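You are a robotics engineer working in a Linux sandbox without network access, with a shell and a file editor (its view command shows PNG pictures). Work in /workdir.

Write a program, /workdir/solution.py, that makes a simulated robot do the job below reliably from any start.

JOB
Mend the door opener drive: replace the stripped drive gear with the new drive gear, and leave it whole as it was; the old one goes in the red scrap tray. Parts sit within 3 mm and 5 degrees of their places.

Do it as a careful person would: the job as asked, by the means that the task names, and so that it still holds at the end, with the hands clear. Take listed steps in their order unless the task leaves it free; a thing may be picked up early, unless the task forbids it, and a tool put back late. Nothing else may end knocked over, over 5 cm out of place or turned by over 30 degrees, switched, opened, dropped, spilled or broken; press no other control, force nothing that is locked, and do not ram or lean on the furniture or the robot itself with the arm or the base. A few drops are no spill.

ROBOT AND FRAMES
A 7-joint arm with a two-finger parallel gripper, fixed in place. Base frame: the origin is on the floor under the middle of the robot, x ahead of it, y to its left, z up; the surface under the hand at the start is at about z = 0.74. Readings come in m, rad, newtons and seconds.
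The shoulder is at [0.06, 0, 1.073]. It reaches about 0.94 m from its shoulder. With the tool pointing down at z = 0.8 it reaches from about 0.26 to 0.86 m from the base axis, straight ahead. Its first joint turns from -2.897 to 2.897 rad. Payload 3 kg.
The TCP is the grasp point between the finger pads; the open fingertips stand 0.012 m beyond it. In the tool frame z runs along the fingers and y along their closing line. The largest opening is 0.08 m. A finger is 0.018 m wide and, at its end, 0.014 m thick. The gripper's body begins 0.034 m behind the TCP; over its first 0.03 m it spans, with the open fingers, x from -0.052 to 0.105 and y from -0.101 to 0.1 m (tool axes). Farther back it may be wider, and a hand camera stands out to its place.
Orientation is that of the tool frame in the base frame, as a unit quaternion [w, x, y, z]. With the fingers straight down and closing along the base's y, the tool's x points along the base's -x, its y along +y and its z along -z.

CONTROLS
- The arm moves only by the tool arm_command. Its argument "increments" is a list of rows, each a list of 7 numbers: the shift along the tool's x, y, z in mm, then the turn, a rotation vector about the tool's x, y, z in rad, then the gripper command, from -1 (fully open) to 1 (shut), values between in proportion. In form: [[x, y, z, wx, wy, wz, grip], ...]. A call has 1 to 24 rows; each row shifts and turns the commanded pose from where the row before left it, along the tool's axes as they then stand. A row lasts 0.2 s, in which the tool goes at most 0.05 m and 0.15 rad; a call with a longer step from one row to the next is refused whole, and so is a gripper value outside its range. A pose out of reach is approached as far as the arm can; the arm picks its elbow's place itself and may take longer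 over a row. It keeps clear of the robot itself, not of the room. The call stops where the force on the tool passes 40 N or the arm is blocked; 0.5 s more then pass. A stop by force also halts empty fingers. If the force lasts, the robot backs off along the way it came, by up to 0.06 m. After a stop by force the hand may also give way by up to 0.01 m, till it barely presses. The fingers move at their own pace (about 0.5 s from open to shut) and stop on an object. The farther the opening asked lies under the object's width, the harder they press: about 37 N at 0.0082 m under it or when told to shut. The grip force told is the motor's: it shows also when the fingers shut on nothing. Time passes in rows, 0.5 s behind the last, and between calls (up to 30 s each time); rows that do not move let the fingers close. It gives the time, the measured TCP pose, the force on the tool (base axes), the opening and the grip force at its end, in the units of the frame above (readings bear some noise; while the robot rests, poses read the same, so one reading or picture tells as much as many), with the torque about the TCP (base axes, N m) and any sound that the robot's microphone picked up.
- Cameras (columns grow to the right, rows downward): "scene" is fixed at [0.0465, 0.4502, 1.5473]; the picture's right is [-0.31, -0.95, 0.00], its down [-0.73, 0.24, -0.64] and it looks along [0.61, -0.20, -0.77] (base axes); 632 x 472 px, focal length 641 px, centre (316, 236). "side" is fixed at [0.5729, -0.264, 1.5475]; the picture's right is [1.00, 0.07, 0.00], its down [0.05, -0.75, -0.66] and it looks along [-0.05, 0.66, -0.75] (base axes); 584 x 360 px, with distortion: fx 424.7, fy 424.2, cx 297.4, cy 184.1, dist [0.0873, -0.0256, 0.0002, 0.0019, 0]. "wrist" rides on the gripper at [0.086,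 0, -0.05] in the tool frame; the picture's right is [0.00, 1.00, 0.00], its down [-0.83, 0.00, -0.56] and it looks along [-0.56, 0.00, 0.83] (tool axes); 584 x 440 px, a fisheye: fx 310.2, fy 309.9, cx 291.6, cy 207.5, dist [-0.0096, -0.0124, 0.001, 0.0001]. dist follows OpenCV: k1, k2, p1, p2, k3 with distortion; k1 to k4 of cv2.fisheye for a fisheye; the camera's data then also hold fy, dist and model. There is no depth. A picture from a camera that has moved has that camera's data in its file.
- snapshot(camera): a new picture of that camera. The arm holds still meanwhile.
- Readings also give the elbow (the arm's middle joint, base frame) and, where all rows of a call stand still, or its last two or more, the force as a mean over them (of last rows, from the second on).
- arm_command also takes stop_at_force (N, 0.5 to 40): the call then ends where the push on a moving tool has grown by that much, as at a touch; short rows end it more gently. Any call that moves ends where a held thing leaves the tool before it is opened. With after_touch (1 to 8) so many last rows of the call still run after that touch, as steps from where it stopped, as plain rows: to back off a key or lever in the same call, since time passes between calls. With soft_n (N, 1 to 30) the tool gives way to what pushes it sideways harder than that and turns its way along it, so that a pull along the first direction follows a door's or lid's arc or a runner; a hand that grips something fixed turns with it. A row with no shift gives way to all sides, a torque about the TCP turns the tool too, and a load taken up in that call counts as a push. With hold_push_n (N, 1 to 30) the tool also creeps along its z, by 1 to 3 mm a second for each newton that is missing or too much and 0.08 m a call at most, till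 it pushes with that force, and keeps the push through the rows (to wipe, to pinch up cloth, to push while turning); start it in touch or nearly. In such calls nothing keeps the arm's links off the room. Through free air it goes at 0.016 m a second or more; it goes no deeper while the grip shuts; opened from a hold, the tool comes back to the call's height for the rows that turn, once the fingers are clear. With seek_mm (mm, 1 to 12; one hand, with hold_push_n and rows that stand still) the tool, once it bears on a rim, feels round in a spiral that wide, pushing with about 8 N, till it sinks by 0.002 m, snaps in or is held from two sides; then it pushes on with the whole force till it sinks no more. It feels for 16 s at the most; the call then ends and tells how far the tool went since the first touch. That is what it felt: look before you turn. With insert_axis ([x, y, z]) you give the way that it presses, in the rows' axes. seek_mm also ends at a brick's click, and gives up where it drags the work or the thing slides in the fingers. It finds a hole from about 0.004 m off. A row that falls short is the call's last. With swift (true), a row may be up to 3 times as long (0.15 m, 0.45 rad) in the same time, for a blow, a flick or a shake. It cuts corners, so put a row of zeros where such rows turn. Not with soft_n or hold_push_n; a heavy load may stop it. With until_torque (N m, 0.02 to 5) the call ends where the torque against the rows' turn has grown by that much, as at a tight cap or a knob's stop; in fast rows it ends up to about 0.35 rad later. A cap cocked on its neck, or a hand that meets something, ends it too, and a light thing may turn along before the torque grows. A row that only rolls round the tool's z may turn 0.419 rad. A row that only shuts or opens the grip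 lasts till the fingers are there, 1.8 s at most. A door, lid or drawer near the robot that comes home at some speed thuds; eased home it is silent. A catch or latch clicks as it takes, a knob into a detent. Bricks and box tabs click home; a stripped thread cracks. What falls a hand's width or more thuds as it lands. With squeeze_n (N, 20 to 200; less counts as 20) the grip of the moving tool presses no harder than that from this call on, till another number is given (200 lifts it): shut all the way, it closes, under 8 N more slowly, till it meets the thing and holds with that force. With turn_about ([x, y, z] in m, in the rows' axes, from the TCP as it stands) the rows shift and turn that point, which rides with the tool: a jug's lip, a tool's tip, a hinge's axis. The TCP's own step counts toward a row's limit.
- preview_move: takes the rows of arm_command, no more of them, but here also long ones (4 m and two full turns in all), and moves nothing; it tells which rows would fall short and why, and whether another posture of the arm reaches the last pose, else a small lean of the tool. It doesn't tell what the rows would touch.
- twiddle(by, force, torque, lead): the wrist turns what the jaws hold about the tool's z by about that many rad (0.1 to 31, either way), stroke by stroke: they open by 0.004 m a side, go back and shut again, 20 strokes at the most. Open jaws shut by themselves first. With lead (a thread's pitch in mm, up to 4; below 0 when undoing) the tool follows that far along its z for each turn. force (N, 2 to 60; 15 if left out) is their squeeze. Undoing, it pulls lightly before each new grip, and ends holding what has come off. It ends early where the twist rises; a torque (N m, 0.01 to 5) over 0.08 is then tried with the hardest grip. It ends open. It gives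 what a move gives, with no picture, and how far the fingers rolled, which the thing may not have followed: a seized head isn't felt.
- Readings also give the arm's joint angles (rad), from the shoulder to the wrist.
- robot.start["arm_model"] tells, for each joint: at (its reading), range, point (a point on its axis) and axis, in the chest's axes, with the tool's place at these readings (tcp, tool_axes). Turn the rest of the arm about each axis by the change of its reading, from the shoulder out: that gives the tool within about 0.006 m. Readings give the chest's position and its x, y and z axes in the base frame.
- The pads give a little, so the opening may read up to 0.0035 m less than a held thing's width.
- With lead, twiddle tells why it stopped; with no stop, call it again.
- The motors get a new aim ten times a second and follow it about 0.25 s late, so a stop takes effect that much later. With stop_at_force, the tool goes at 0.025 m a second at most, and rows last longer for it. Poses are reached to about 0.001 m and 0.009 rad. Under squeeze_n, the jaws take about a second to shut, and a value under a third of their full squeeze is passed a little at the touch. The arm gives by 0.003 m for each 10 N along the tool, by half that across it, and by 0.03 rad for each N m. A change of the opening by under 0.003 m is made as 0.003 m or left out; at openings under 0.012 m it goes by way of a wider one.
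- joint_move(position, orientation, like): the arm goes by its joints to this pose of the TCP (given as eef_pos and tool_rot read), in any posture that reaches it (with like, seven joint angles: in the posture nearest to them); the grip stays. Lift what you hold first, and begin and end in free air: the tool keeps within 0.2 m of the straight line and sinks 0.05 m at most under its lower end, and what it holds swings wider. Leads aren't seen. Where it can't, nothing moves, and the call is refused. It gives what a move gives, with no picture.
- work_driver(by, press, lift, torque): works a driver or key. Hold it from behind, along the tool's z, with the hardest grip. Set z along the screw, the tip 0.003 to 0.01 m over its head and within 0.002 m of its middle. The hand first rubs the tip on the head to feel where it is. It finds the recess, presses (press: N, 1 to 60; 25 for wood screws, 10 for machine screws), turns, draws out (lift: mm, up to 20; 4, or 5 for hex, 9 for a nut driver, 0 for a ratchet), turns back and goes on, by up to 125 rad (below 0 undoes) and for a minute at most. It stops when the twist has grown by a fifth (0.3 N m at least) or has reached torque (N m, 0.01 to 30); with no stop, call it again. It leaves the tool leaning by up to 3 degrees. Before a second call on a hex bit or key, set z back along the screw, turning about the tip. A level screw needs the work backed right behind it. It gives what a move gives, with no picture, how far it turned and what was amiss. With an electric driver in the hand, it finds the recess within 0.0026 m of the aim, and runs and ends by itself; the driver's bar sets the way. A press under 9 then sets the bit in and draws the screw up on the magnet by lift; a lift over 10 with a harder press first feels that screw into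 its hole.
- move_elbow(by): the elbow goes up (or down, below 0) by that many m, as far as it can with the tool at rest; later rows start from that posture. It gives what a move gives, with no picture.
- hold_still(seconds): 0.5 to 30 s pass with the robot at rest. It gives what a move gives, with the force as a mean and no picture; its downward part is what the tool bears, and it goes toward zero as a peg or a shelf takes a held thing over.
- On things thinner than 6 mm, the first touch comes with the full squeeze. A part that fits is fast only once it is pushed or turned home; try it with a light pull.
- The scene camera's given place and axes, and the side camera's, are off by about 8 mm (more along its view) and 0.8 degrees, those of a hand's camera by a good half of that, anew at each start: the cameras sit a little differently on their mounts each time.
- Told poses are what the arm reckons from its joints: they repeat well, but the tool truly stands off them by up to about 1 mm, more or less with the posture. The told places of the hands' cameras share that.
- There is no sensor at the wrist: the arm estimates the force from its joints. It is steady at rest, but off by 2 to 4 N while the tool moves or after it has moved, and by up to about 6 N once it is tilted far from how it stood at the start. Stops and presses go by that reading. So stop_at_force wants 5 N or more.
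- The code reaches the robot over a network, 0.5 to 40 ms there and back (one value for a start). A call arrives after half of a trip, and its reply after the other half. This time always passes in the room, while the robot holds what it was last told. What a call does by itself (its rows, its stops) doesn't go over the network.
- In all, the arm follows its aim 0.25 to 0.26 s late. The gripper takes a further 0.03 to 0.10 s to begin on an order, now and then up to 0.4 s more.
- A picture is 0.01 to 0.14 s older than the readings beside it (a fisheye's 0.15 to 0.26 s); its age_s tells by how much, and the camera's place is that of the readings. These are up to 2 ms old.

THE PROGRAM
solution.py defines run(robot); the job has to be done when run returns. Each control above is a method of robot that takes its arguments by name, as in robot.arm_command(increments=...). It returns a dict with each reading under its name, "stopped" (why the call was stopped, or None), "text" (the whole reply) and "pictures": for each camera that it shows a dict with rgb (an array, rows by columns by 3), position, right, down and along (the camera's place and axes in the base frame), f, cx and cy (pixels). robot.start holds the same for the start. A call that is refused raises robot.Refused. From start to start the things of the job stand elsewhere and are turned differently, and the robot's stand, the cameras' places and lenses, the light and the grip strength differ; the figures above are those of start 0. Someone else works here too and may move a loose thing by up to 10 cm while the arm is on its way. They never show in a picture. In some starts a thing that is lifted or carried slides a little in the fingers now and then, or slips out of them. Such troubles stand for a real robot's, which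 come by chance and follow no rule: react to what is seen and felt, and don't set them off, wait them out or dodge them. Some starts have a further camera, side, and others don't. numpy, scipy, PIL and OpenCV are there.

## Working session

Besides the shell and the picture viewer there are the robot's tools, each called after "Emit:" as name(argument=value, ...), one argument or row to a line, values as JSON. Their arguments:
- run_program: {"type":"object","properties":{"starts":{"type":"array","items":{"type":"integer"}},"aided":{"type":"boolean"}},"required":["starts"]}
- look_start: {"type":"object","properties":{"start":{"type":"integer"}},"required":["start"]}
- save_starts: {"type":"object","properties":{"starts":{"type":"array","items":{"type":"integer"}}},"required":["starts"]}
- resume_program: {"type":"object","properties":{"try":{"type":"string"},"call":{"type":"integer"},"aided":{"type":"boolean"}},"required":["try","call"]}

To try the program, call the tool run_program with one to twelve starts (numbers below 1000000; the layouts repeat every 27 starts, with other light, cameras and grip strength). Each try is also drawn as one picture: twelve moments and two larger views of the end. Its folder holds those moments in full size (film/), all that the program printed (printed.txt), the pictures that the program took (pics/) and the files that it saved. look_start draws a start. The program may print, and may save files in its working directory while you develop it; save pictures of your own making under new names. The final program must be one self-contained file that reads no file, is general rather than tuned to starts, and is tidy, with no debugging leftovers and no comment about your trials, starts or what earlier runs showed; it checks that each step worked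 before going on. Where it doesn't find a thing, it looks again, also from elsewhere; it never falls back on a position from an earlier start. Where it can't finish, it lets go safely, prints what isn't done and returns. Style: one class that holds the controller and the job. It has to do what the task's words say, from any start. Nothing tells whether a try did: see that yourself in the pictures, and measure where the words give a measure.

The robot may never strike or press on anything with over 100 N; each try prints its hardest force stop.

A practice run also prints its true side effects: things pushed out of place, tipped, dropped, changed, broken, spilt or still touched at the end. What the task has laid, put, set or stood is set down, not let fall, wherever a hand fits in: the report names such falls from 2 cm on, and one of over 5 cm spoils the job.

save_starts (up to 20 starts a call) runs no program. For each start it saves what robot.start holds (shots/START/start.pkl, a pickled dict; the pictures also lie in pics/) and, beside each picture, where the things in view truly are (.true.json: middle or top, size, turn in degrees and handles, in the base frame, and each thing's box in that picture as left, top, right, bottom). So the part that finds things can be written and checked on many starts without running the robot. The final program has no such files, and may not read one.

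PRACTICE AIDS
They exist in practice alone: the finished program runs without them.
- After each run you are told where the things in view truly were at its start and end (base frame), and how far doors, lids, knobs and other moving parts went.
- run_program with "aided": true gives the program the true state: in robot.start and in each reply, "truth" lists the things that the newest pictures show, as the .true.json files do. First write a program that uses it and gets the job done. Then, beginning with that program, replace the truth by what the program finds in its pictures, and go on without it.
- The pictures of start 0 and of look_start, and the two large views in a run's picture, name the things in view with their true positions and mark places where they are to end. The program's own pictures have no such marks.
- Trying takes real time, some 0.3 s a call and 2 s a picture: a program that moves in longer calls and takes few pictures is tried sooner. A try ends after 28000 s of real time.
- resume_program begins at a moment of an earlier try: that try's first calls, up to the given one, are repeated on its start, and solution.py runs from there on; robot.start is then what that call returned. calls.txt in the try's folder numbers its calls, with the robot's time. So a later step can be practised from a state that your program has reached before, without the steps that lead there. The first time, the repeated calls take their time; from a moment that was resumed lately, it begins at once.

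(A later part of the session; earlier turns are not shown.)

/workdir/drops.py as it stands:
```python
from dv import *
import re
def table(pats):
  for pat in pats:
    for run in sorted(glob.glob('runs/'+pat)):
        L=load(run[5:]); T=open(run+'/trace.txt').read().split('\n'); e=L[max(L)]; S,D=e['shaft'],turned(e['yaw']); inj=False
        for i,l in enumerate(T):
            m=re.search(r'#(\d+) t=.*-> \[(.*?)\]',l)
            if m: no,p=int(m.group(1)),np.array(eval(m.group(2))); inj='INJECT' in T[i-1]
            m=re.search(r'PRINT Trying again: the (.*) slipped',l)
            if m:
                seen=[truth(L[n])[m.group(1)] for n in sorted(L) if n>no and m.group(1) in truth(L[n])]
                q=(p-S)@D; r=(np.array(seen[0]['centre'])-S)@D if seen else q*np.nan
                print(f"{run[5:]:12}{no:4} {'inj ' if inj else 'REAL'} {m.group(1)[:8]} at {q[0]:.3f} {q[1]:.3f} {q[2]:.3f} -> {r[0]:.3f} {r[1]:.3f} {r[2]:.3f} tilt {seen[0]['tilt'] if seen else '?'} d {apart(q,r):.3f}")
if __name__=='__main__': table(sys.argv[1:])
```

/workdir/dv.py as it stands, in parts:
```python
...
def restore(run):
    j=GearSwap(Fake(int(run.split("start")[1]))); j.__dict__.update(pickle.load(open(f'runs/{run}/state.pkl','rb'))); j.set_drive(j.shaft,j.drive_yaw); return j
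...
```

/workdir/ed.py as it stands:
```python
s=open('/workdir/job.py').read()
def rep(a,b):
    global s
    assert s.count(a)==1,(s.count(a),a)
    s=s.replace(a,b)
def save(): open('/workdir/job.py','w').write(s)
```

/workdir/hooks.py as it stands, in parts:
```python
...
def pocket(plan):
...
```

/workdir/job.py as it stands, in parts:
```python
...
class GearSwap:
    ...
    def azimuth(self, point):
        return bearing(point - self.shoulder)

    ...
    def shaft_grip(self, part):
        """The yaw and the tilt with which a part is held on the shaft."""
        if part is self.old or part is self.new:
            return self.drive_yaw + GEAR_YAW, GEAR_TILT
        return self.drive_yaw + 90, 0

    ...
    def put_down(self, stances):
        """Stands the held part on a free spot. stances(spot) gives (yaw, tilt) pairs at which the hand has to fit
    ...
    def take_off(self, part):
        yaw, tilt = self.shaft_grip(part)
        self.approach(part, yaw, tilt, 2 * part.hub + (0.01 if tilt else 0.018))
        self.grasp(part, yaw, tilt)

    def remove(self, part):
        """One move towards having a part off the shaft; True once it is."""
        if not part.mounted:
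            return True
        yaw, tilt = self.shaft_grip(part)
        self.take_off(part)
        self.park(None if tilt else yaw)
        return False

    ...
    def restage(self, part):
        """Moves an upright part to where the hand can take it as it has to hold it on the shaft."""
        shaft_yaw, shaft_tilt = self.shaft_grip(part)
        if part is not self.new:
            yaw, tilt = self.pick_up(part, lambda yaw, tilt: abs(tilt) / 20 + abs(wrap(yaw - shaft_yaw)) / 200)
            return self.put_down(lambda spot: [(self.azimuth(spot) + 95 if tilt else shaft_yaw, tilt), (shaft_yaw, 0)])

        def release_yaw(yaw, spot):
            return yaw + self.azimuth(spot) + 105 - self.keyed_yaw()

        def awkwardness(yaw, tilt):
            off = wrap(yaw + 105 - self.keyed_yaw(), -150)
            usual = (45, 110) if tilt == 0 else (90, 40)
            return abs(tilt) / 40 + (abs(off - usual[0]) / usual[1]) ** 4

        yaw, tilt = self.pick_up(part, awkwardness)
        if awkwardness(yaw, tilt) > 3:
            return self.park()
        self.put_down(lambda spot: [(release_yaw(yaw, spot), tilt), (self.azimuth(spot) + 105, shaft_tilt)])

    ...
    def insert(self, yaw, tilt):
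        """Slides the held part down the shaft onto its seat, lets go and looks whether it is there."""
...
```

View /workdir/runs/032_start57/film.png

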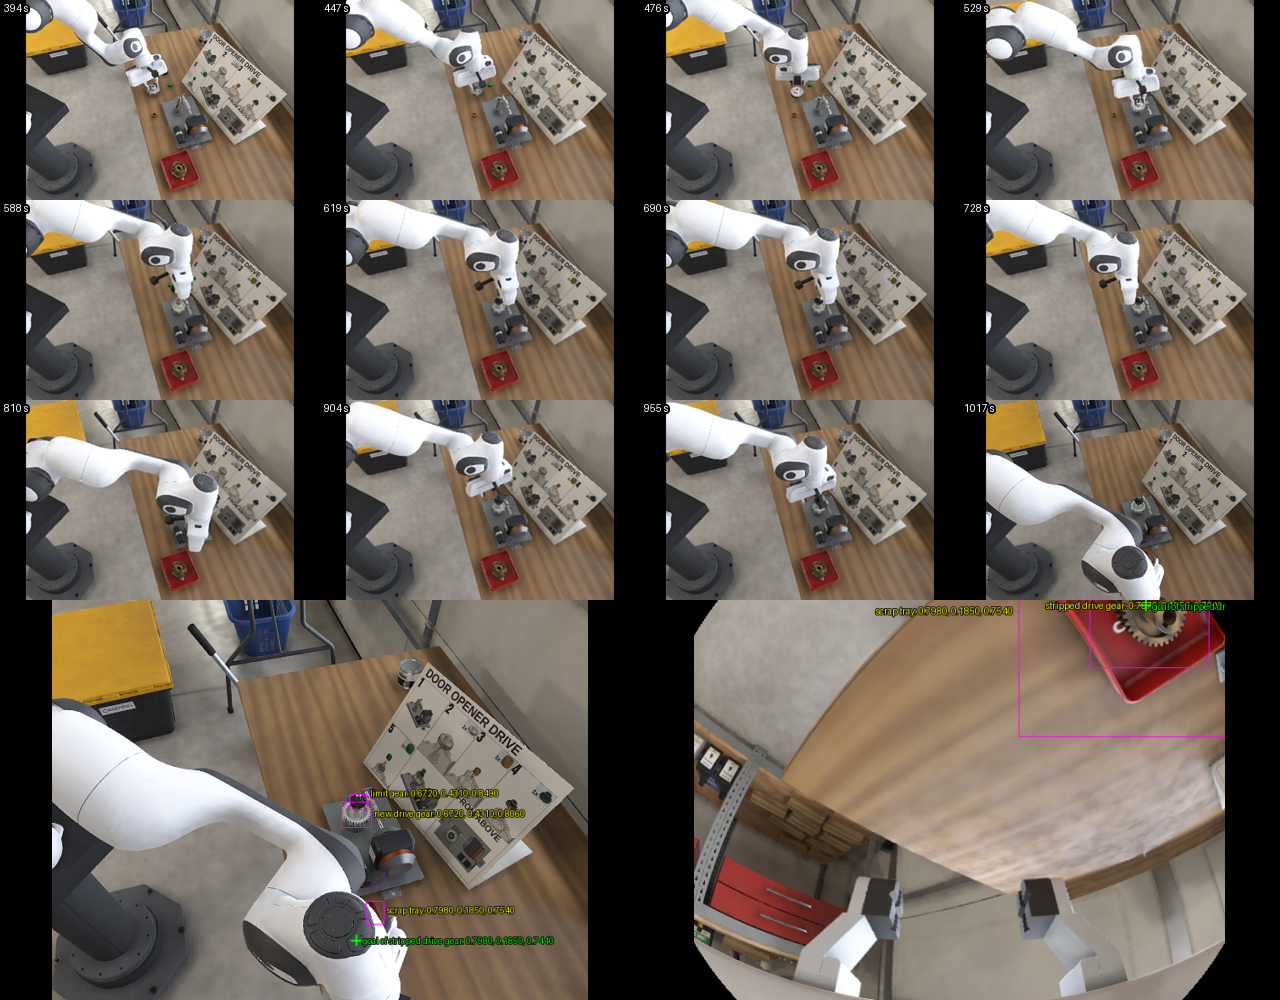

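```bash
cd /workdir; cat > e.py <<'E'
from ed import *
rep('''        """One move towards having a part off the shaft; True once it is."""
        if not part.mounted:
            return True
        yaw, tilt = self.shaft_grip(part)
        self.take_off(part)
''','''        """One move towards having a part off the shaft, after those above it; True once it is."""
        if not part.mounted:
            return True
        topmost = next(other for other in self.parts if other.mounted)
        yaw, tilt = self.shaft_grip(topmost)
        self.take_off(topmost)
''')
save()
E
python e.py; cat > solution.py <<'E'
import sys
sys.path.insert(0, '/workdir')
import tracer, hooks
def hook(j):
    j.keyway=224; hooks.pocket([(0,(-.044,.008)),(0,(-.035,-.03))])(j)
def run(robot): tracer.run(robot,hook,state='030_start57')
E
```

```text
(no output)
```

Emit:
resume_program(
  try="030_start57",
  call=309,
  aided=true,
)

```text
start 57: the program ran to its end; ended at 1298 s after 351 calls; force stops 0; side effects: none; picture: runs/033_start57/film.png
truly, at the start (base frame, m): new drive gear middle [0.493, 0.526, 0.756], turned 101.0 degrees; limit gear middle [0.672, 0.431, 0.849], turned -45.0 degrees; retainer cap middle [0.672, 0.431, 0.869], turned -45.0 degrees; stripped drive gear middle [0.672, 0.431, 0.806], turned -135.0 degrees; red scrap tray top [0.798, 0.185, 0.744], turned -42.0 degrees
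truly, at the end (base frame, m): new drive gear middle [0.515, 0.479, 0.756], turned -130.0 degrees; shaft collar middle [0.493, 0.638, 0.748], turned -45.0 degrees; limit gear middle [0.538, 0.571, 0.75], turned -45.0 degrees; retainer cap middle [0.664, 0.466, 0.763], turned 132.0 degrees; stripped drive gear middle [0.797, 0.185, 0.76], turned -14.0 degrees; red scrap tray top [0.798, 0.185, 0.744], turned -42.0 degrees; leaflet middle [0.831, 0.595, 0.873], turned -32.0 degrees; scrap tray middle [0.798, 0.185, 0.754], turned -42.0 degrees
FAILED the retainer cap cannot be brought to its place
```

```bash
cd /workdir; grep -n "PRINT\|make_room\|< choose\|> grasp\|< inspect\|> remove\|< loosen" runs/033_start57/trace.txt | cut -c1-170 | head -50; python - <<'E'
from dv import *
j=restore('033_start57'); print((np.array([.664,.466,.763])-j.shaft)@j.drive)
E
```

```text
9:  > grasp(retainer cap, 404.8, 0)
20:PRINT Trying planted retainer cap -0.044 0.008
48:        < loosen = P([0.6577 0.4597 0.7663] lean 90 brg 40 sup 0.755 sc 0.55) [1.1s]
50:        < loosen = P([0.6656 0.4664 0.7568] lean 14 brg -172 sup 0.754 sc 0.49) [1.0s]
51:      < inspect = True [3.4s]
70:          > make_room(retainer cap)
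74:            > remove(limit gear)
83:                > grasp(limit gear, 404.8, 0)
105:          < make_room = False [1.9s]
110:  PRINT Trying again: the hand did not fit round the retainer cap.
133:          > make_room(retainer cap)
137:            > remove(shaft collar)
146:                > grasp(shaft collar, 404.8, 0)
168:          < make_room = False [2.1s]
173:  PRINT Trying again: the hand did not fit round the retainer cap.
204:          > make_room(retainer cap)
208:            > remove(new drive gear)
217:                > grasp(new drive gear, 494.8, 40)
242:          < make_room = False [1.9s]
247:  PRINT Trying again: the hand did not fit round the retainer cap.
286:          > make_room(retainer cap)
294:  PRINT Trying again: the hand did not fit round the retainer cap.
321:        < loosen = P([0.6579 0.46   0.7647] lean 90 brg 40 sup 0.753 sc 0.85) [1.2s]
323:        < loosen = P([0.6656 0.4657 0.7576] lean 14 brg -161 sup 0.755 sc 0.68) [1.3s]
324:      < inspect = True [3.7s]
355:          > make_room(retainer cap)
363:  PRINT Trying again: the hand did not fit round the retainer cap.
390:        < loosen = P([0.6579 0.4598 0.7652] lean 90 brg 40 sup 0.754 sc 0.85) [1.2s]
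392:        < loosen = P([0.6658 0.4656 0.757 ] lean 13 brg -169 sup 0.754 sc 0.68) [1.2s]
393:      < inspect = True [3.6s]
424:          > make_room(retainer cap)
432:  PRINT Trying again: the hand did not fit round the retainer cap.
459:        < loosen = P([0.6582 0.4598 0.7649] lean 90 brg 43 sup 0.753 sc 0.86) [1.2s]
461:        < loosen = P([0.6651 0.4656 0.7571] lean 12 brg -171 sup 0.755 sc 0.69) [1.2s]
462:      < inspect = True [3.6s]
493:          > make_room(retainer cap)
501:  PRINT Trying again: the hand did not fit round the retainer cap.
528:        < loosen = P([0.6577 0.4601 0.7645] lean 90 brg 40 sup 0.753 sc 0.84) [1.1s]
530:        < loosen = P([0.6656 0.4658 0.757 ] lean 14 brg -161 sup 0.754 sc 0.69) [1.3s]
531:      < inspect = True [3.7s]
562:          > make_room(retainer cap)
570:  PRINT Trying again: the hand did not fit round the retainer cap.
597:        < loosen = P([0.658  0.4598 0.7655] lean 90 brg 43 sup 0.754 sc 0.87) [1.2s]
599:        < loosen = P([0.6627 0.4636 0.7565] lean 11 brg 71 sup 0.754 sc 0.67) [1.2s]
600:      < inspect = True [3.7s]
631:          > make_room(retainer cap)
639:  PRINT Trying again: the hand did not fit round the retainer cap.
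666:        < loosen = P([0.6581 0.4595 0.765 ] lean 90 brg 43 sup 0.754 sc 0.85) [1.2s]
668:        < loosen = P([0.6619 0.4626 0.756 ] lean 17 brg 53 sup 0.753 sc 0.65) [1.2s]
669:      < inspect = True [3.6s]
[-0.0302  0.0193  0.763 ]
```

```bash
cd /workdir; cp job.py job_034.py; cat > solution.py <<'E'
import sys
sys.path.insert(0, '/workdir')
import tracer
def run(robot): tracer.run(robot)
E
```

```text
(no output)
```

Emit:
run_program(
  starts=[61,62,63,64,65,67,69,70,71,72,73,76],
  aided=true,
)

```text
start 61: the program ran to its end; ended at 396 s after 193 calls; force stops 0; side effects: none; picture: runs/034_start61/film.png
truly, at the start (base frame, m): new drive gear middle [0.421, 0.633, 0.756], turned -67.0 degrees; shaft collar middle [0.495, 0.467, 0.831], turned -45.0 degrees; limit gear middle [0.495, 0.467, 0.849], turned -45.0 degrees; retainer cap middle [0.495, 0.467, 0.869], turned -45.0 degrees; stripped drive gear middle [0.495, 0.467, 0.806], turned -135.0 degrees; red scrap tray top [0.659, 0.213, 0.744], turned -38.0 degrees
truly, at the end (base frame, m): new drive gear middle [0.495, 0.466, 0.806], turned -135.0 degrees; shaft collar middle [0.495, 0.467, 0.831], turned 72.0 degrees; limit gear middle [0.495, 0.467, 0.849], turned -44.0 degrees; retainer cap middle [0.495, 0.467, 0.869], turned -45.0 degrees; stripped drive gear middle [0.66, 0.212, 0.76], turned -131.0 degrees; red scrap tray top [0.659, 0.213, 0.744], turned -38.0 degrees; scrap tray middle [0.659, 0.213, 0.754], turned -38.0 degrees; leaflet middle [0.767, 0.564, 0.873], turned -52.0 degrees
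The drive is mended and the stripped gear is in the scrap tr

start 62: the program ran to its end; ended at 365 s after 180 calls; force stops 0; side effects: none; picture: runs/034_start62/film.png
truly, at the start (base frame, m): new drive gear middle [0.441, 0.443, 0.756], turned 107.0 degrees; shaft collar middle [0.566, 0.396, 0.831], turned -45.0 degrees; limit gear middle [0.566, 0.396, 0.849], turned -45.0 degrees; retainer cap middle [0.566, 0.396, 0.869], turned -45.0 degrees; stripped drive gear middle [0.566, 0.396, 0.806], turned -135.0 degrees; red scrap tray top [0.778, 0.142, 0.744], turned -38.0 degrees; leaflet middle [0.646, 0.595, 0.873], turned -38.0 degrees
truly, at the end (base frame, m): new drive gear middle [0.566, 0.396, 0.806], turned -136.0 degrees; shaft collar middle [0.566, 0.396, 0.831], turned -46.0 degrees; limit gear middle [0.566, 0.396, 0.849], turned -45.0 degrees; retainer cap middle [0.566, 0.396, 0.869], turned -45.0 degrees; stripped drive gear middle [0.775, 0.143, 0.76], turned -138.0 degrees; red scrap tray top [0.778, 0.142, 0.744], turned -38.0 degrees; scrap tray middle [0.778, 0.142, 0.754], turned -38.0 degrees
The drive is mended and the stripped gear is in the scrap tr

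start 63: the program ran to its end; ended at 363 s after 183 calls; force stops 0; side effects: none; picture: runs/034_start63/film.png
truly, at the start (base frame, m): new drive gear middle [0.398, 0.523, 0.756], turned 147.0 degrees; shaft collar middle [0.495, 0.325, 0.831], turned -45.0 degrees; limit gear middle [0.495, 0.325, 0.849], turned -45.0 degrees; retainer cap middle [0.495, 0.325, 0.869], turned -45.0 degrees; stripped drive gear middle [0.495, 0.325, 0.806], turned -135.0 degrees; red scrap tray top [0.675, 0.051, 0.744], turned -15.0 degrees
truly, at the end (base frame, m): new drive gear middle [0.495, 0.325, 0.806], turned -135.0 degrees; shaft collar middle [0.495, 0.326, 0.831], turned -45.0 degrees; limit gear middle [0.495, 0.326, 0.849], turned -46.0 degrees; retainer cap middle [0.495, 0.325, 0.869], turned -45.0 degrees; stripped drive gear middle [0.672, 0.053, 0.76], turned -135.0 degrees; red scrap tray top [0.675, 0.051, 0.744], turned -15.0 degrees; scrap tray middle [0.675, 0.051, 0.754], turned -15.0 degrees
The drive is mended and the stripped gear is in the scrap tr

start 64: the program ran to its end; ended at 428 s after 214 calls; force stops 0; side effects: none; picture: runs/034_start64/film.png
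truly, at the start (base frame, m): new drive gear middle [0.405, 0.398, 0.756], turned 41.0 degrees; shaft collar middle [0.53, 0.431, 0.831], turned -45.0 degrees; limit gear middle [0.53, 0.431, 0.849], turned -45.0 degrees; retainer cap middle [0.53, 0.431, 0.869], turned -45.0 degrees; stripped drive gear middle [0.53, 0.431, 0.806], turned -135.0 degrees; red scrap tray top [0.677, 0.2, 0.744], turned -32.0 degrees
truly, at the end (base frame, m): new drive gear middle [0.531, 0.432, 0.806], turned -135.0 degrees; shaft collar middle [0.531, 0.432, 0.831], turned -45.0 degrees; limit gear middle [0.531, 0.431, 0.849], turned -45.0 degrees; retainer cap middle [0.53, 0.431, 0.869], turned -45.0 degrees; stripped drive gear middle [0.678, 0.2, 0.76], turned 88.0 degrees; red scrap tray top [0.677, 0.2, 0.744], turned -32.0 degrees; scrap tray middle [0.677, 0.2, 0.754], turned -32.0 degrees; leaflet middle [0.825, 0.58, 0.873], turned -33.0 degrees
The drive is mended and the stripped gear is in the scrap tr

start 65: the program ran to its end; ended at 363 s after 187 calls; force stops 0; side effects: none; picture: runs/034_start65/film.png
truly, at the start (base frame, m): new drive gear middle [0.483, 0.327, 0.756], turned -19.0 degrees; shaft collar middle [0.566, 0.396, 0.831], turned -45.0 degrees; limit gear middle [0.566, 0.396, 0.849], turned -45.0 degrees; retainer cap middle [0.566, 0.396, 0.869], turned -45.0 degrees; stripped drive gear middle [0.566, 0.396, 0.806], turned -135.0 degrees; red scrap tray top [0.674, 0.144, 0.744], turned -46.0 degrees
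truly, at the end (base frame, m): new drive gear middle [0.566, 0.395, 0.806], turned -134.0 degrees; shaft collar middle [0.566, 0.396, 0.831], turned -45.0 degrees; limit gear middle [0.566, 0.396, 0.849], turned -45.0 degrees; retainer cap middle [0.566, 0.396, 0.869], turned -45.0 degrees; stripped drive gear middle [0.67, 0.145, 0.76], turned 144.0 degrees; red scrap tray top [0.674, 0.144, 0.744], turned -46.0 degrees; scrap tray middle [0.674, 0.144, 0.754], turned -46.0 degrees
The drive is mended and the stripped gear is in the scrap tr

start 67: the program ran to its end; ended at 341 s after 164 calls; force stops 0; side effects: none; picture: runs/034_start67/film.png
truly, at the start (base frame, m): new drive gear middle [0.504, 0.584, 0.756], turned 2.0 degrees; shaft collar middle [0.601, 0.431, 0.831], turned -45.0 degrees; limit gear middle [0.601, 0.431, 0.849], turned -45.0 degrees; retainer cap middle [0.601, 0.431, 0.869], turned -45.0 degrees; stripped drive gear middle [0.601, 0.431, 0.806], turned -135.0 degrees; red scrap tray top [0.793, 0.147, 0.744], turned -72.0 degrees
truly, at the end (base frame, m): new drive gear middle [0.601, 0.432, 0.806], turned -135.0 degrees; shaft collar middle [0.601, 0.432, 0.831], turned -45.0 degrees; limit gear middle [0.601, 0.432, 0.849], turned -45.0 degrees; retainer cap middle [0.601, 0.431, 0.869], turned -45.0 degrees; stripped drive gear middle [0.791, 0.147, 0.76], turned -139.0 degrees; red scrap tray top [0.793, 0.147, 0.744], turned -72.0 degrees; scrap tray middle [0.793, 0.147, 0.754], turned -72.0 degrees
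The drive is mended and the stripped gear is in the scrap tr

start 69: the program ran to its end; ended at 364 s after 176 calls; force stops 0; side effects: none; picture: runs/034_start69/film.png
truly, at the start (base frame, m): new drive gear middle [0.34, 0.609, 0.756], turned -29.0 degrees; shaft collar middle [0.53, 0.502, 0.831], turned -45.0 degrees; limit gear middle [0.53, 0.502, 0.849], turned -45.0 degrees; retainer cap middle [0.53, 0.502, 0.869], turned -45.0 degrees; stripped drive gear middle [0.53, 0.502, 0.806], turned -135.0 degrees; red scrap tray top [0.764, 0.3, 0.744], turned -52.0 degrees
truly, at the end (base frame, m): new drive gear middle [0.531, 0.502, 0.806], turned -135.0 degrees; shaft collar middle [0.53, 0.502, 0.831], turned -45.0 degrees; limit gear middle [0.53, 0.502, 0.849], turned -45.0 degrees; retainer cap middle [0.53, 0.502, 0.869], turned -45.0 degrees; stripped drive gear middle [0.763, 0.298, 0.76], turned -137.0 degrees; red scrap tray top [0.764, 0.3, 0.744], turned -52.0 degrees; scrap tray middle [0.764, 0.3, 0.754], turned -52.0 degrees; leaflet middle [0.791, 0.619, 0.873], turned -30.0 degrees
The drive is mended and the stripped gear is in the scrap tr

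start 70: the program ran to its end; ended at 363 s after 181 calls; force stops 0; side effects: none; picture: runs/034_start70/film.png
truly, at the start (base frame, m): new drive gear middle [0.442, 0.615, 0.756], turned -156.0 degrees; shaft collar middle [0.566, 0.467, 0.831], turned -45.0 degrees; limit gear middle [0.566, 0.467, 0.849], turned -45.0 degrees; retainer cap middle [0.566, 0.467, 0.869], turned -45.0 degrees; stripped drive gear middle [0.566, 0.467, 0.806], turned -135.0 degrees; red scrap tray top [0.754, 0.205, 0.744], turned -45.0 degrees
truly, at the end (base frame, m): new drive gear middle [0.566, 0.466, 0.806], turned -135.0 degrees; shaft collar middle [0.566, 0.467, 0.831], turned -44.0 degrees; limit gear middle [0.566, 0.467, 0.849], turned -45.0 degrees; retainer cap middle [0.566, 0.467, 0.869], turned -45.0 degrees; stripped drive gear middle [0.753, 0.204, 0.76], turned -134.0 degrees; red scrap tray top [0.754, 0.205, 0.744], turned -45.0 degrees; scrap tray middle [0.754, 0.205, 0.754], turned -45.0 degrees
The drive is mended and the stripped gear is in the scrap tr

start 71: the program ran to its end; ended at 334 s after 167 calls; force stops 0; side effects: none; picture: runs/034_start71/film.png
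truly, at the start (base frame, m): new drive gear middle [0.295, 0.553, 0.756], turned -148.0 degrees; shaft collar middle [0.46, 0.431, 0.831], turned -45.0 degrees; limit gear middle [0.46, 0.431, 0.849], turned -45.0 degrees; retainer cap middle [0.46, 0.431, 0.869], turned -45.0 degrees; stripped drive gear middle [0.46, 0.431, 0.806], turned -135.0 degrees; red scrap tray top [0.598, 0.199, 0.744], turned -68.0 degrees
truly, at the end (base frame, m): new drive gear middle [0.46, 0.431, 0.806], turned -136.0 degrees; shaft collar middle [0.46, 0.432, 0.831], turned -45.0 degrees; limit gear middle [0.459, 0.431, 0.849], turned -45.0 degrees; retainer cap middle [0.46, 0.431, 0.869], turned -44.0 degrees; stripped drive gear middle [0.596, 0.198, 0.76], turned 110.0 degrees; red scrap tray top [0.598, 0.199, 0.744], turned -68.0 degrees; scrap tray middle [0.598, 0.199, 0.754], turned -68.0 degrees; leaflet middle [0.742, 0.528, 0.873], turned -30.0 degrees
The drive is mended and the stripped gear is in the scrap tr

start 72: the program ran to its end; ended at 336 s after 171 calls; force stops 0; side effects: none; picture: runs/034_start72/film.png
truly, at the start (base frame, m): new drive gear middle [0.492, 0.18, 0.756], turned -177.0 degrees; shaft collar middle [0.58, -0.02, 0.831], turned -90.0 degrees; limit gear middle [0.58, -0.02, 0.849], turned -90.0 degrees; retainer cap middle [0.58, -0.02, 0.869], turned -90.0 degrees; stripped drive gear middle [0.58, -0.02, 0.806], turned -180.0 degrees; red scrap tray top [0.524, -0.347, 0.744], turned -120.0 degrees
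truly, at the end (base frame, m): new drive gear middle [0.581, -0.02, 0.806], turned 179.0 degrees; shaft collar middle [0.58, -0.019, 0.831], turned -90.0 degrees; limit gear middle [0.58, -0.02, 0.849], turned -90.0 degrees; retainer cap middle [0.58, -0.02, 0.869], turned -90.0 degrees; stripped drive gear middle [0.524, -0.344, 0.76], turned -177.0 degrees; red scrap tray top [0.524, -0.347, 0.744], turned -120.0 degrees; scrap tray middle [0.524, -0.347, 0.754], turned -120.0 degrees
The drive is mended and the stripped gear is in the scrap tr

start 73: the program ran to its end; ended at 370 s after 188 calls; force stops 0; side effects: none; picture: runs/034_start73/film.png
truly, at the start (base frame, m): new drive gear middle [0.324, 0.652, 0.756], turned -144.0 degrees; limit gear middle [0.566, 0.467, 0.849], turned -45.0 degrees; retainer cap middle [0.566, 0.467, 0.869], turned -45.0 degrees; stripped drive gear middle [0.566, 0.467, 0.806], turned -135.0 degrees; red scrap tray top [0.725, 0.206, 0.744], turned -7.0 degrees
truly, at the end (base frame, m): new drive gear middle [0.566, 0.467, 0.806], turned -133.0 degrees; shaft collar middle [0.566, 0.467, 0.831], turned -45.0 degrees; limit gear middle [0.566, 0.467, 0.849], turned -45.0 degrees; retainer cap middle [0.566, 0.467, 0.869], turned -45.0 degrees; stripped drive gear middle [0.723, 0.208, 0.76], turned -133.0 degrees; red scrap tray top [0.725, 0.206, 0.744], turned -7.0 degrees; scrap tray middle [0.725, 0.206, 0.754], turned -7.0 degrees
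The drive is mended and the stripped gear is in the scrap tr

start 76: the program ran to its end; ended at 372 s after 182 calls; force stops 0; side effects: none; picture: runs/034_start76/film.png
truly, at the start (base frame, m): new drive gear middle [0.321, 0.511, 0.756], turned -33.0 degrees; shaft collar middle [0.495, 0.467, 0.831], turned -45.0 degrees; limit gear middle [0.495, 0.467, 0.849], turned -45.0 degrees; retainer cap middle [0.495, 0.467, 0.869], turned -45.0 degrees; stripped drive gear middle [0.495, 0.467, 0.806], turned -135.0 degrees; red scrap tray top [0.705, 0.269, 0.744], turned -43.0 degrees
truly, at the end (base frame, m): new drive gear middle [0.495, 0.467, 0.806], turned -136.0 degrees; shaft collar middle [0.495, 0.467, 0.831], turned -46.0 degrees; limit gear middle [0.495, 0.467, 0.849], turned -45.0 degrees; retainer cap middle [0.495, 0.467, 0.869], turned -45.0 degrees; stripped drive gear middle [0.705, 0.267, 0.76], turned 53.0 degrees; red scrap tray top [0.705, 0.269, 0.744], turned -43.0 degrees; scrap tray middle [0.705, 0.269, 0.754], turned -43.0 degrees; leaflet middle [0.722, 0.665, 0.873], turned -25.0 degrees
The drive is mended and the stripped gear is in the scrap tr
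```

```bash
cd /workdir; python tr.py '034*' | cut -c1-420; python drops.py '034*'; grep -n "PRINT\|< choose\|> grasp\|> set_down\|< inspect" runs/034_start61/trace.txt | cut -c1-150
```

```text
034_start61  0.65) 
  mount:shaft@110 [112: collar is not where it was.] find insp+@119(0.311 0.759 L0 740 1.00) restage 
  check_scrap:stripped@188 [192: DONE] cpu 35
034_start62  0.64) 
  mount:new@86 restage 
  check_scrap:stripped@175 [179: DONE] cpu 30
034_start63  0.61) 
  mount:new@90 restage 
  check_scrap:stripped@178 [182: DONE] cpu 29
034_start64  0.73) 
  remove:shaft@59 [66: collar slipped] find insp+@73(0.444 0.609 L0 740 0.95) 
  mount:new@95 restage [108: new slipped] find insp+@115(0.386 0.502 L0 740 0.73) restage 
  check_scrap:stripped@209 [213: DONE] cpu 44
034_start65  0.73) 
  mount:new@87 restage 
  check_scrap:stripped@182 [186: DONE] cpu 30
034_start67  0.69) 
  check_scrap:stripped@159 [163: DONE] cpu 28
034_start69  0.71) 
  mount:new@86 restage 
  check_scrap:stripped@171 [175: DONE] cpu 32
034_start70  0.64) 
  mount:new@86 restage 
  check_scrap:stripped@176 [180: DONE] cpu 31
034_start71  0.68) 
  check_scrap:stripped@162 [166: DONE] cpu 28
034_start72  0.62) 
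  check_scrap:stripped@166 [170: DONE] cpu 28
034_start73  0.62) 
  mount:new@88 restage 
  check_scrap:stripped@183 [187: DONE] cpu 31
034_start76  0.65) 
  mount:new@86 restage [95: new slipped] find insp+@102(0.334 0.528 L0 740 0.64) 
  check_scrap:stripped@177 [181: DONE] cpu 37
034_start64   66 REAL shaft co at -0.189 0.069 0.796 -> -0.185 0.065 0.748 tilt 0 d 0.006
034_start64  108 REAL new driv at -0.181 -0.035 0.809 -> -0.151 -0.052 0.756 tilt 0 d 0.034
034_start76   95 REAL new driv at -0.161 -0.065 0.808 -> -0.159 -0.072 0.756 tilt 0 d 0.007
154:      < inspect = True [4.0s]
167:      > grasp(retainer cap, 405.4, 0)
181:        > set_down(([0.506  0.6377 0.754 ], 405.4, -0.3), 0.74)
206:      > grasp(limit gear, 405.4, 0)
216:        > set_down(([0.3598 0.5577 0.762 ], 405.4, 0.2459), 0.74)
241:      > grasp(shaft collar, 405.4, 0)
253:        > set_down(([0.3253 0.6594 0.7574], 405.4, -0.167), 0.74)
278:      > grasp(stripped drive gear, 495.4, 40)
294:    > set_down(([0.6559 0.2154 0.7774], 139.5, 40.17), 0.744)
347:      < choose_grip = (565, 40, 0.044)
358:      > grasp(new drive gear, 563, 40)
398:      < choose_grip = (405.4, 0, 0.037)
409:  PRINT Trying again: the shaft collar is not where it was.
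439:      < inspect = True [3.9s]
467:          < choose_grip = (405.4, -20, 0.037)
475:          > grasp(shaft collar, 405.4, -20)
485:          > set_down(([0.3381 0.7158 0.7597], 163.9, -20), 0.74)
504:      < choose_grip = (405.4, 0, 0.037)
512:      > grasp(shaft collar, 405.4, 0)
552:      < choose_grip = (405.4, 0, 0.036)
560:      > grasp(limit gear, 405.4, 0)
597:      < choose_grip = (405.4, 0, 0.039)
605:      > grasp(retainer cap, 405.4, 0)
658:PRINT The drive is mended and the stripped gear is in the scrap tray.
```

```bash
cd /workdir; cat > e.py <<'E'
from ed import *
rep("            return self.put_down(lambda spot: [(self.azimuth(spot) + 95 if tilt else shaft_yaw, tilt), (shaft_yaw, 0)])",
    "            return self.put_down(lambda spot: [(yaw, tilt), (shaft_yaw, shaft_tilt)])")
save()
E
python e.py
```

```text
(no output)
```

Emit:
run_program(
  starts=[61,201,202,203,204,205,206,207,208,209,210,211],
  aided=true,
)

```text
start 61: the program ran to its end; ended at 337 s after 164 calls; force stops 0; side effects: none; picture: runs/035_start61/film.png
truly, at the start (base frame, m): new drive gear middle [0.421, 0.633, 0.756], turned -67.0 degrees; shaft collar middle [0.495, 0.467, 0.831], turned -45.0 degrees; limit gear middle [0.495, 0.467, 0.849], turned -45.0 degrees; retainer cap middle [0.495, 0.467, 0.869], turned -45.0 degrees; stripped drive gear middle [0.495, 0.467, 0.806], turned -135.0 degrees; red scrap tray top [0.659, 0.213, 0.744], turned -38.0 degrees
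truly, at the end (base frame, m): new drive gear middle [0.495, 0.467, 0.806], turned -135.0 degrees; shaft collar middle [0.495, 0.467, 0.831], turned -45.0 degrees; limit gear middle [0.495, 0.467, 0.849], turned -45.0 degrees; retainer cap middle [0.495, 0.467, 0.869], turned -45.0 degrees; stripped drive gear middle [0.659, 0.212, 0.76], turned -131.0 degrees; red scrap tray top [0.659, 0.213, 0.744], turned -38.0 degrees; scrap tray middle [0.659, 0.213, 0.754], turned -38.0 degrees; leaflet middle [0.767, 0.564, 0.873], turned -52.0 degrees
The drive is mended and the stripped gear is in the scrap tr

start 201: the program ran to its end; ended at 332 s after 168 calls; force stops 0; side effects: none; picture: runs/035_start201/film.png
truly, at the start (base frame, m): new drive gear middle [0.465, 0.692, 0.756], turned -105.0 degrees; shaft collar middle [0.495, 0.467, 0.831], turned -45.0 degrees; limit gear middle [0.495, 0.467, 0.849], turned -45.0 degrees; retainer cap middle [0.495, 0.467, 0.869], turned -45.0 degrees; stripped drive gear middle [0.495, 0.467, 0.806], turned -135.0 degrees; red scrap tray top [0.645, 0.222, 0.744], turned -47.0 degrees
truly, at the end (base frame, m): new drive gear middle [0.495, 0.467, 0.806], turned -134.0 degrees; shaft collar middle [0.495, 0.467, 0.831], turned -45.0 degrees; limit gear middle [0.495, 0.467, 0.849], turned -45.0 degrees; retainer cap middle [0.495, 0.467, 0.869], turned -45.0 degrees; stripped drive gear middle [0.646, 0.224, 0.76], turned 111.0 degrees; red scrap tray top [0.645, 0.222, 0.744], turned -47.0 degrees; scrap tray middle [0.645, 0.222, 0.754], turned -47.0 degrees; leaflet middle [0.77, 0.593, 0.873], turned -38.0 degrees
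The drive is mended and the stripped gear is in the scrap tr

start 202: the program ran to its end; ended at 478 s after 247 calls; force stops 0; side effects: none; picture: runs/035_start202/film.png
truly, at the start (base frame, m): new drive gear middle [0.504, 0.584, 0.756], turned 2.0 degrees; shaft collar middle [0.601, 0.431, 0.831], turned -45.0 degrees; limit gear middle [0.601, 0.431, 0.849], turned -45.0 degrees; retainer cap middle [0.601, 0.431, 0.869], turned -45.0 degrees; stripped drive gear middle [0.601, 0.431, 0.806], turned -135.0 degrees; red scrap tray top [0.793, 0.147, 0.744], turned -72.0 degrees
truly, at the end (base frame, m): new drive gear middle [0.601, 0.431, 0.806], turned -135.0 degrees; shaft collar middle [0.601, 0.432, 0.831], turned -45.0 degrees; limit gear middle [0.601, 0.431, 0.849], turned -45.0 degrees; retainer cap middle [0.601, 0.431, 0.869], turned -45.0 degrees; stripped drive gear middle [0.79, 0.147, 0.76], turned -128.0 degrees; red scrap tray top [0.793, 0.147, 0.744], turned -72.0 degrees; scrap tray middle [0.793, 0.147, 0.754], turned -72.0 degrees
The drive is mended and the stripped gear is in the scrap tr

start 203: the program ran to its end; ended at 609 s after 247 calls; force stops 0; side effects: none; picture: runs/035_start203/film.png
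truly, at the start (base frame, m): new drive gear middle [0.424, 0.465, 0.756], turned -154.0 degrees; shaft collar middle [0.566, 0.396, 0.831], turned -45.0 degrees; limit gear middle [0.566, 0.396, 0.849], turned -45.0 degrees; retainer cap middle [0.566, 0.396, 0.869], turned -45.0 degrees; stripped drive gear middle [0.566, 0.396, 0.806], turned -135.0 degrees; red scrap tray top [0.801, 0.242, 0.744], turned -42.0 degrees
truly, at the end (base frame, m): new drive gear middle [0.424, 0.465, 0.756], turned -154.0 degrees; limit gear middle [0.541, 0.761, 0.75], turned -132.0 degrees; retainer cap middle [0.478, 0.557, 0.748], turned -45.0 degrees; stripped drive gear middle [0.802, 0.239, 0.76], turned 18.0 degrees; red scrap tray top [0.801, 0.242, 0.744], turned -42.0 degrees; scrap tray middle [0.801, 0.242, 0.754], turned -42.0 degrees
Stopped: the limit gear is lost. Not done: lay out the limit

start 204: the program ran to its end; ended at 380 s after 191 calls; force stops 0; side effects: none; picture: runs/035_start204/film.png
truly, at the start (base frame, m): new drive gear middle [0.34, 0.609, 0.756], turned -29.0 degrees; shaft collar middle [0.53, 0.502, 0.831], turned -45.0 degrees; limit gear middle [0.53, 0.502, 0.849], turned -45.0 degrees; retainer cap middle [0.53, 0.502, 0.869], turned -45.0 degrees; stripped drive gear middle [0.53, 0.502, 0.806], turned -135.0 degrees; red scrap tray top [0.764, 0.3, 0.744], turned -52.0 degrees
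truly, at the end (base frame, m): new drive gear middle [0.53, 0.502, 0.806], turned -134.0 degrees; shaft collar middle [0.531, 0.502, 0.831], turned -45.0 degrees; limit gear middle [0.531, 0.502, 0.849], turned -45.0 degrees; retainer cap middle [0.53, 0.502, 0.869], turned -45.0 degrees; stripped drive gear middle [0.764, 0.297, 0.76], turned -137.0 degrees; red scrap tray top [0.764, 0.3, 0.744], turned -52.0 degrees; scrap tray middle [0.764, 0.3, 0.754], turned -52.0 degrees; leaflet middle [0.791, 0.619, 0.873], turned -30.0 degrees
The drive is mended and the stripped gear is in the scrap tr

start 205: the program ran to its end; ended at 364 s after 180 calls; force stops 0; side effects: none; picture: runs/035_start205/film.png
truly, at the start (base frame, m): new drive gear middle [0.442, 0.615, 0.756], turned -156.0 degrees; shaft collar middle [0.566, 0.467, 0.831], turned -45.0 degrees; limit gear middle [0.566, 0.467, 0.849], turned -45.0 degrees; retainer cap middle [0.566, 0.467, 0.869], turned -45.0 degrees; stripped drive gear middle [0.566, 0.467, 0.806], turned -135.0 degrees; red scrap tray top [0.754, 0.205, 0.744], turned -45.0 degrees
truly, at the end (base frame, m): new drive gear middle [0.566, 0.467, 0.806], turned -135.0 degrees; shaft collar middle [0.566, 0.467, 0.831], turned -45.0 degrees; limit gear middle [0.566, 0.467, 0.849], turned -45.0 degrees; retainer cap middle [0.566, 0.467, 0.869], turned -45.0 degrees; stripped drive gear middle [0.753, 0.203, 0.76], turned -134.0 degrees; red scrap tray top [0.754, 0.205, 0.744], turned -45.0 degrees; scrap tray middle [0.754, 0.205, 0.754], turned -45.0 degrees
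The drive is mended and the stripped gear is in the scrap tr

start 206: the program ran to its end; ended at 344 s after 172 calls; force stops 0; side effects: none; picture: runs/035_start206/film.png
truly, at the start (base frame, m): new drive gear middle [0.295, 0.553, 0.756], turned -148.0 degrees; shaft collar middle [0.46, 0.431, 0.831], turned -45.0 degrees; limit gear middle [0.46, 0.431, 0.849], turned -45.0 degrees; retainer cap middle [0.46, 0.431, 0.869], turned -45.0 degrees; stripped drive gear middle [0.46, 0.431, 0.806], turned -135.0 degrees; red scrap tray top [0.598, 0.199, 0.744], turned -68.0 degrees; scrap tray middle [0.598, 0.199, 0.754], turned -68.0 degrees
truly, at the end (base frame, m): new drive gear middle [0.46, 0.431, 0.806], turned -136.0 degrees; shaft collar middle [0.459, 0.432, 0.831], turned -45.0 degrees; limit gear middle [0.46, 0.431, 0.849], turned -45.0 degrees; retainer cap middle [0.46, 0.431, 0.869], turned -45.0 degrees; stripped drive gear middle [0.597, 0.197, 0.76], turned 110.0 degrees; red scrap tray top [0.598, 0.199, 0.744], turned -68.0 degrees; scrap tray middle [0.598, 0.199, 0.754], turned -68.0 degrees; leaflet middle [0.742, 0.528, 0.873], turned -30.0 degrees
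The drive is mended and the stripped gear is in the scrap tr

start 207: the program ran to its end; ended at 423 s after 214 calls; force stops 0; side effects: none; picture: runs/035_start207/film.png
truly, at the start (base frame, m): new drive gear middle [0.492, 0.18, 0.756], turned -177.0 degrees; shaft collar middle [0.58, -0.02, 0.831], turned -90.0 degrees; limit gear middle [0.58, -0.02, 0.849], turned -90.0 degrees; retainer cap middle [0.58, -0.02, 0.869], turned -90.0 degrees; stripped drive gear middle [0.58, -0.02, 0.806], turned -180.0 degrees; red scrap tray top [0.524, -0.347, 0.744], turned -120.0 degrees
truly, at the end (base frame, m): new drive gear middle [0.58, -0.019, 0.806], turned 179.0 degrees; shaft collar middle [0.58, -0.02, 0.831], turned -90.0 degrees; limit gear middle [0.58, -0.019, 0.849], turned -90.0 degrees; retainer cap middle [0.58, -0.02, 0.869], turned -90.0 degrees; stripped drive gear middle [0.522, -0.348, 0.76], turned 162.0 degrees; red scrap tray top [0.524, -0.347, 0.744], turned -120.0 degrees; scrap tray middle [0.524, -0.347, 0.754], turned -120.0 degrees
The drive is mended and the stripped gear is in the scrap tr

start 208: the program ran to its end; ended at 367 s after 179 calls; force stops 0; side effects: none; picture: runs/035_start208/film.png
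truly, at the start (base frame, m): new drive gear middle [0.324, 0.652, 0.756], turned -144.0 degrees; shaft collar middle [0.566, 0.467, 0.831], turned -45.0 degrees; limit gear middle [0.566, 0.467, 0.849], turned -45.0 degrees; retainer cap middle [0.566, 0.467, 0.869], turned -45.0 degrees; stripped drive gear middle [0.566, 0.467, 0.806], turned -135.0 degrees; red scrap tray top [0.725, 0.206, 0.744], turned -7.0 degrees
truly, at the end (base frame, m): new drive gear middle [0.566, 0.466, 0.806], turned -134.0 degrees; shaft collar middle [0.566, 0.467, 0.831], turned -45.0 degrees; limit gear middle [0.566, 0.467, 0.849], turned -45.0 degrees; retainer cap middle [0.566, 0.467, 0.869], turned -45.0 degrees; stripped drive gear middle [0.725, 0.206, 0.76], turned -133.0 degrees; red scrap tray top [0.725, 0.206, 0.744], turned -7.0 degrees; scrap tray middle [0.725, 0.206, 0.754], turned -7.0 degrees
The drive is mended and the stripped gear is in the scrap tr

start 209: the program ran to its end; ended at 338 s after 170 calls; force stops 0; side effects: none; picture: runs/035_start209/film.png
truly, at the start (base frame, m): new drive gear middle [0.488, 0.611, 0.756], turned -38.0 degrees; shaft collar middle [0.566, 0.396, 0.831], turned -45.0 degrees; limit gear middle [0.566, 0.396, 0.849], turned -45.0 degrees; retainer cap middle [0.566, 0.396, 0.869], turned -45.0 degrees; stripped drive gear middle [0.566, 0.396, 0.806], turned -135.0 degrees; red scrap tray top [0.745, 0.127, 0.744], turned -76.0 degrees
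truly, at the end (base frame, m): new drive gear middle [0.566, 0.396, 0.806], turned -135.0 degrees; shaft collar middle [0.566, 0.396, 0.831], turned -45.0 degrees; limit gear middle [0.566, 0.396, 0.849], turned -45.0 degrees; retainer cap middle [0.566, 0.396, 0.869], turned -45.0 degrees; stripped drive gear middle [0.742, 0.132, 0.76], turned -139.0 degrees; red scrap tray top [0.745, 0.127, 0.744], turned -76.0 degrees; scrap tray middle [0.745, 0.127, 0.754], turned -76.0 degrees; leaflet middle [0.83, 0.512, 0.873], turned -35.0 degrees
The drive is mended and the stripped gear is in the scrap tr

start 210: the program ran to its end; ended at 362 s after 179 calls; force stops 0; side effects: none; picture: runs/035_start210/film.png
truly, at the start (base frame, m): new drive gear middle [0.44, 0.736, 0.756], turned 87.0 degrees; shaft collar middle [0.46, 0.431, 0.831], turned -45.0 degrees; limit gear middle [0.46, 0.431, 0.849], turned -45.0 degrees; retainer cap middle [0.46, 0.431, 0.869], turned -45.0 degrees; stripped drive gear middle [0.46, 0.431, 0.806], turned -135.0 degrees; red scrap tray top [0.68, 0.175, 0.744], turned -36.0 degrees; scrap tray middle [0.68, 0.175, 0.754], turned -36.0 degrees
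truly, at the end (base frame, m): new drive gear middle [0.46, 0.432, 0.806], turned -135.0 degrees; shaft collar middle [0.46, 0.432, 0.831], turned -45.0 degrees; limit gear middle [0.46, 0.431, 0.849], turned -45.0 degrees; retainer cap middle [0.46, 0.431, 0.869], turned -45.0 degrees; stripped drive gear middle [0.681, 0.173, 0.76], turned -134.0 degrees; red scrap tray top [0.68, 0.175, 0.744], turned -36.0 degrees; scrap tray middle [0.68, 0.175, 0.754], turned -36.0 degrees
The drive is mended and the stripped gear is in the scrap tr

start 211: the program ran to its end; ended at 358 s after 179 calls; force stops 0; side effects: none; picture: runs/035_start211/film.png
truly, at the start (base frame, m): new drive gear middle [0.321, 0.511, 0.756], turned -33.0 degrees; shaft collar middle [0.495, 0.467, 0.831], turned -45.0 degrees; limit gear middle [0.495, 0.467, 0.849], turned -45.0 degrees; retainer cap middle [0.495, 0.467, 0.869], turned -45.0 degrees; stripped drive gear middle [0.495, 0.467, 0.806], turned -135.0 degrees; red scrap tray top [0.705, 0.269, 0.744], turned -43.0 degrees
truly, at the end (base frame, m): new drive gear middle [0.495, 0.467, 0.806], turned -135.0 degrees; shaft collar middle [0.495, 0.467, 0.831], turned -45.0 degrees; limit gear middle [0.495, 0.467, 0.849], turned -45.0 degrees; retainer cap middle [0.495, 0.467, 0.869], turned -45.0 degrees; stripped drive gear middle [0.705, 0.267, 0.76], turned 53.0 degrees; red scrap tray top [0.705, 0.269, 0.744], turned -43.0 degrees; scrap tray middle [0.705, 0.269, 0.754], turned -43.0 degrees; leaflet middle [0.722, 0.665, 0.873], turned -25.0 degrees
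The drive is mended and the stripped gear is in the scrap tr
```

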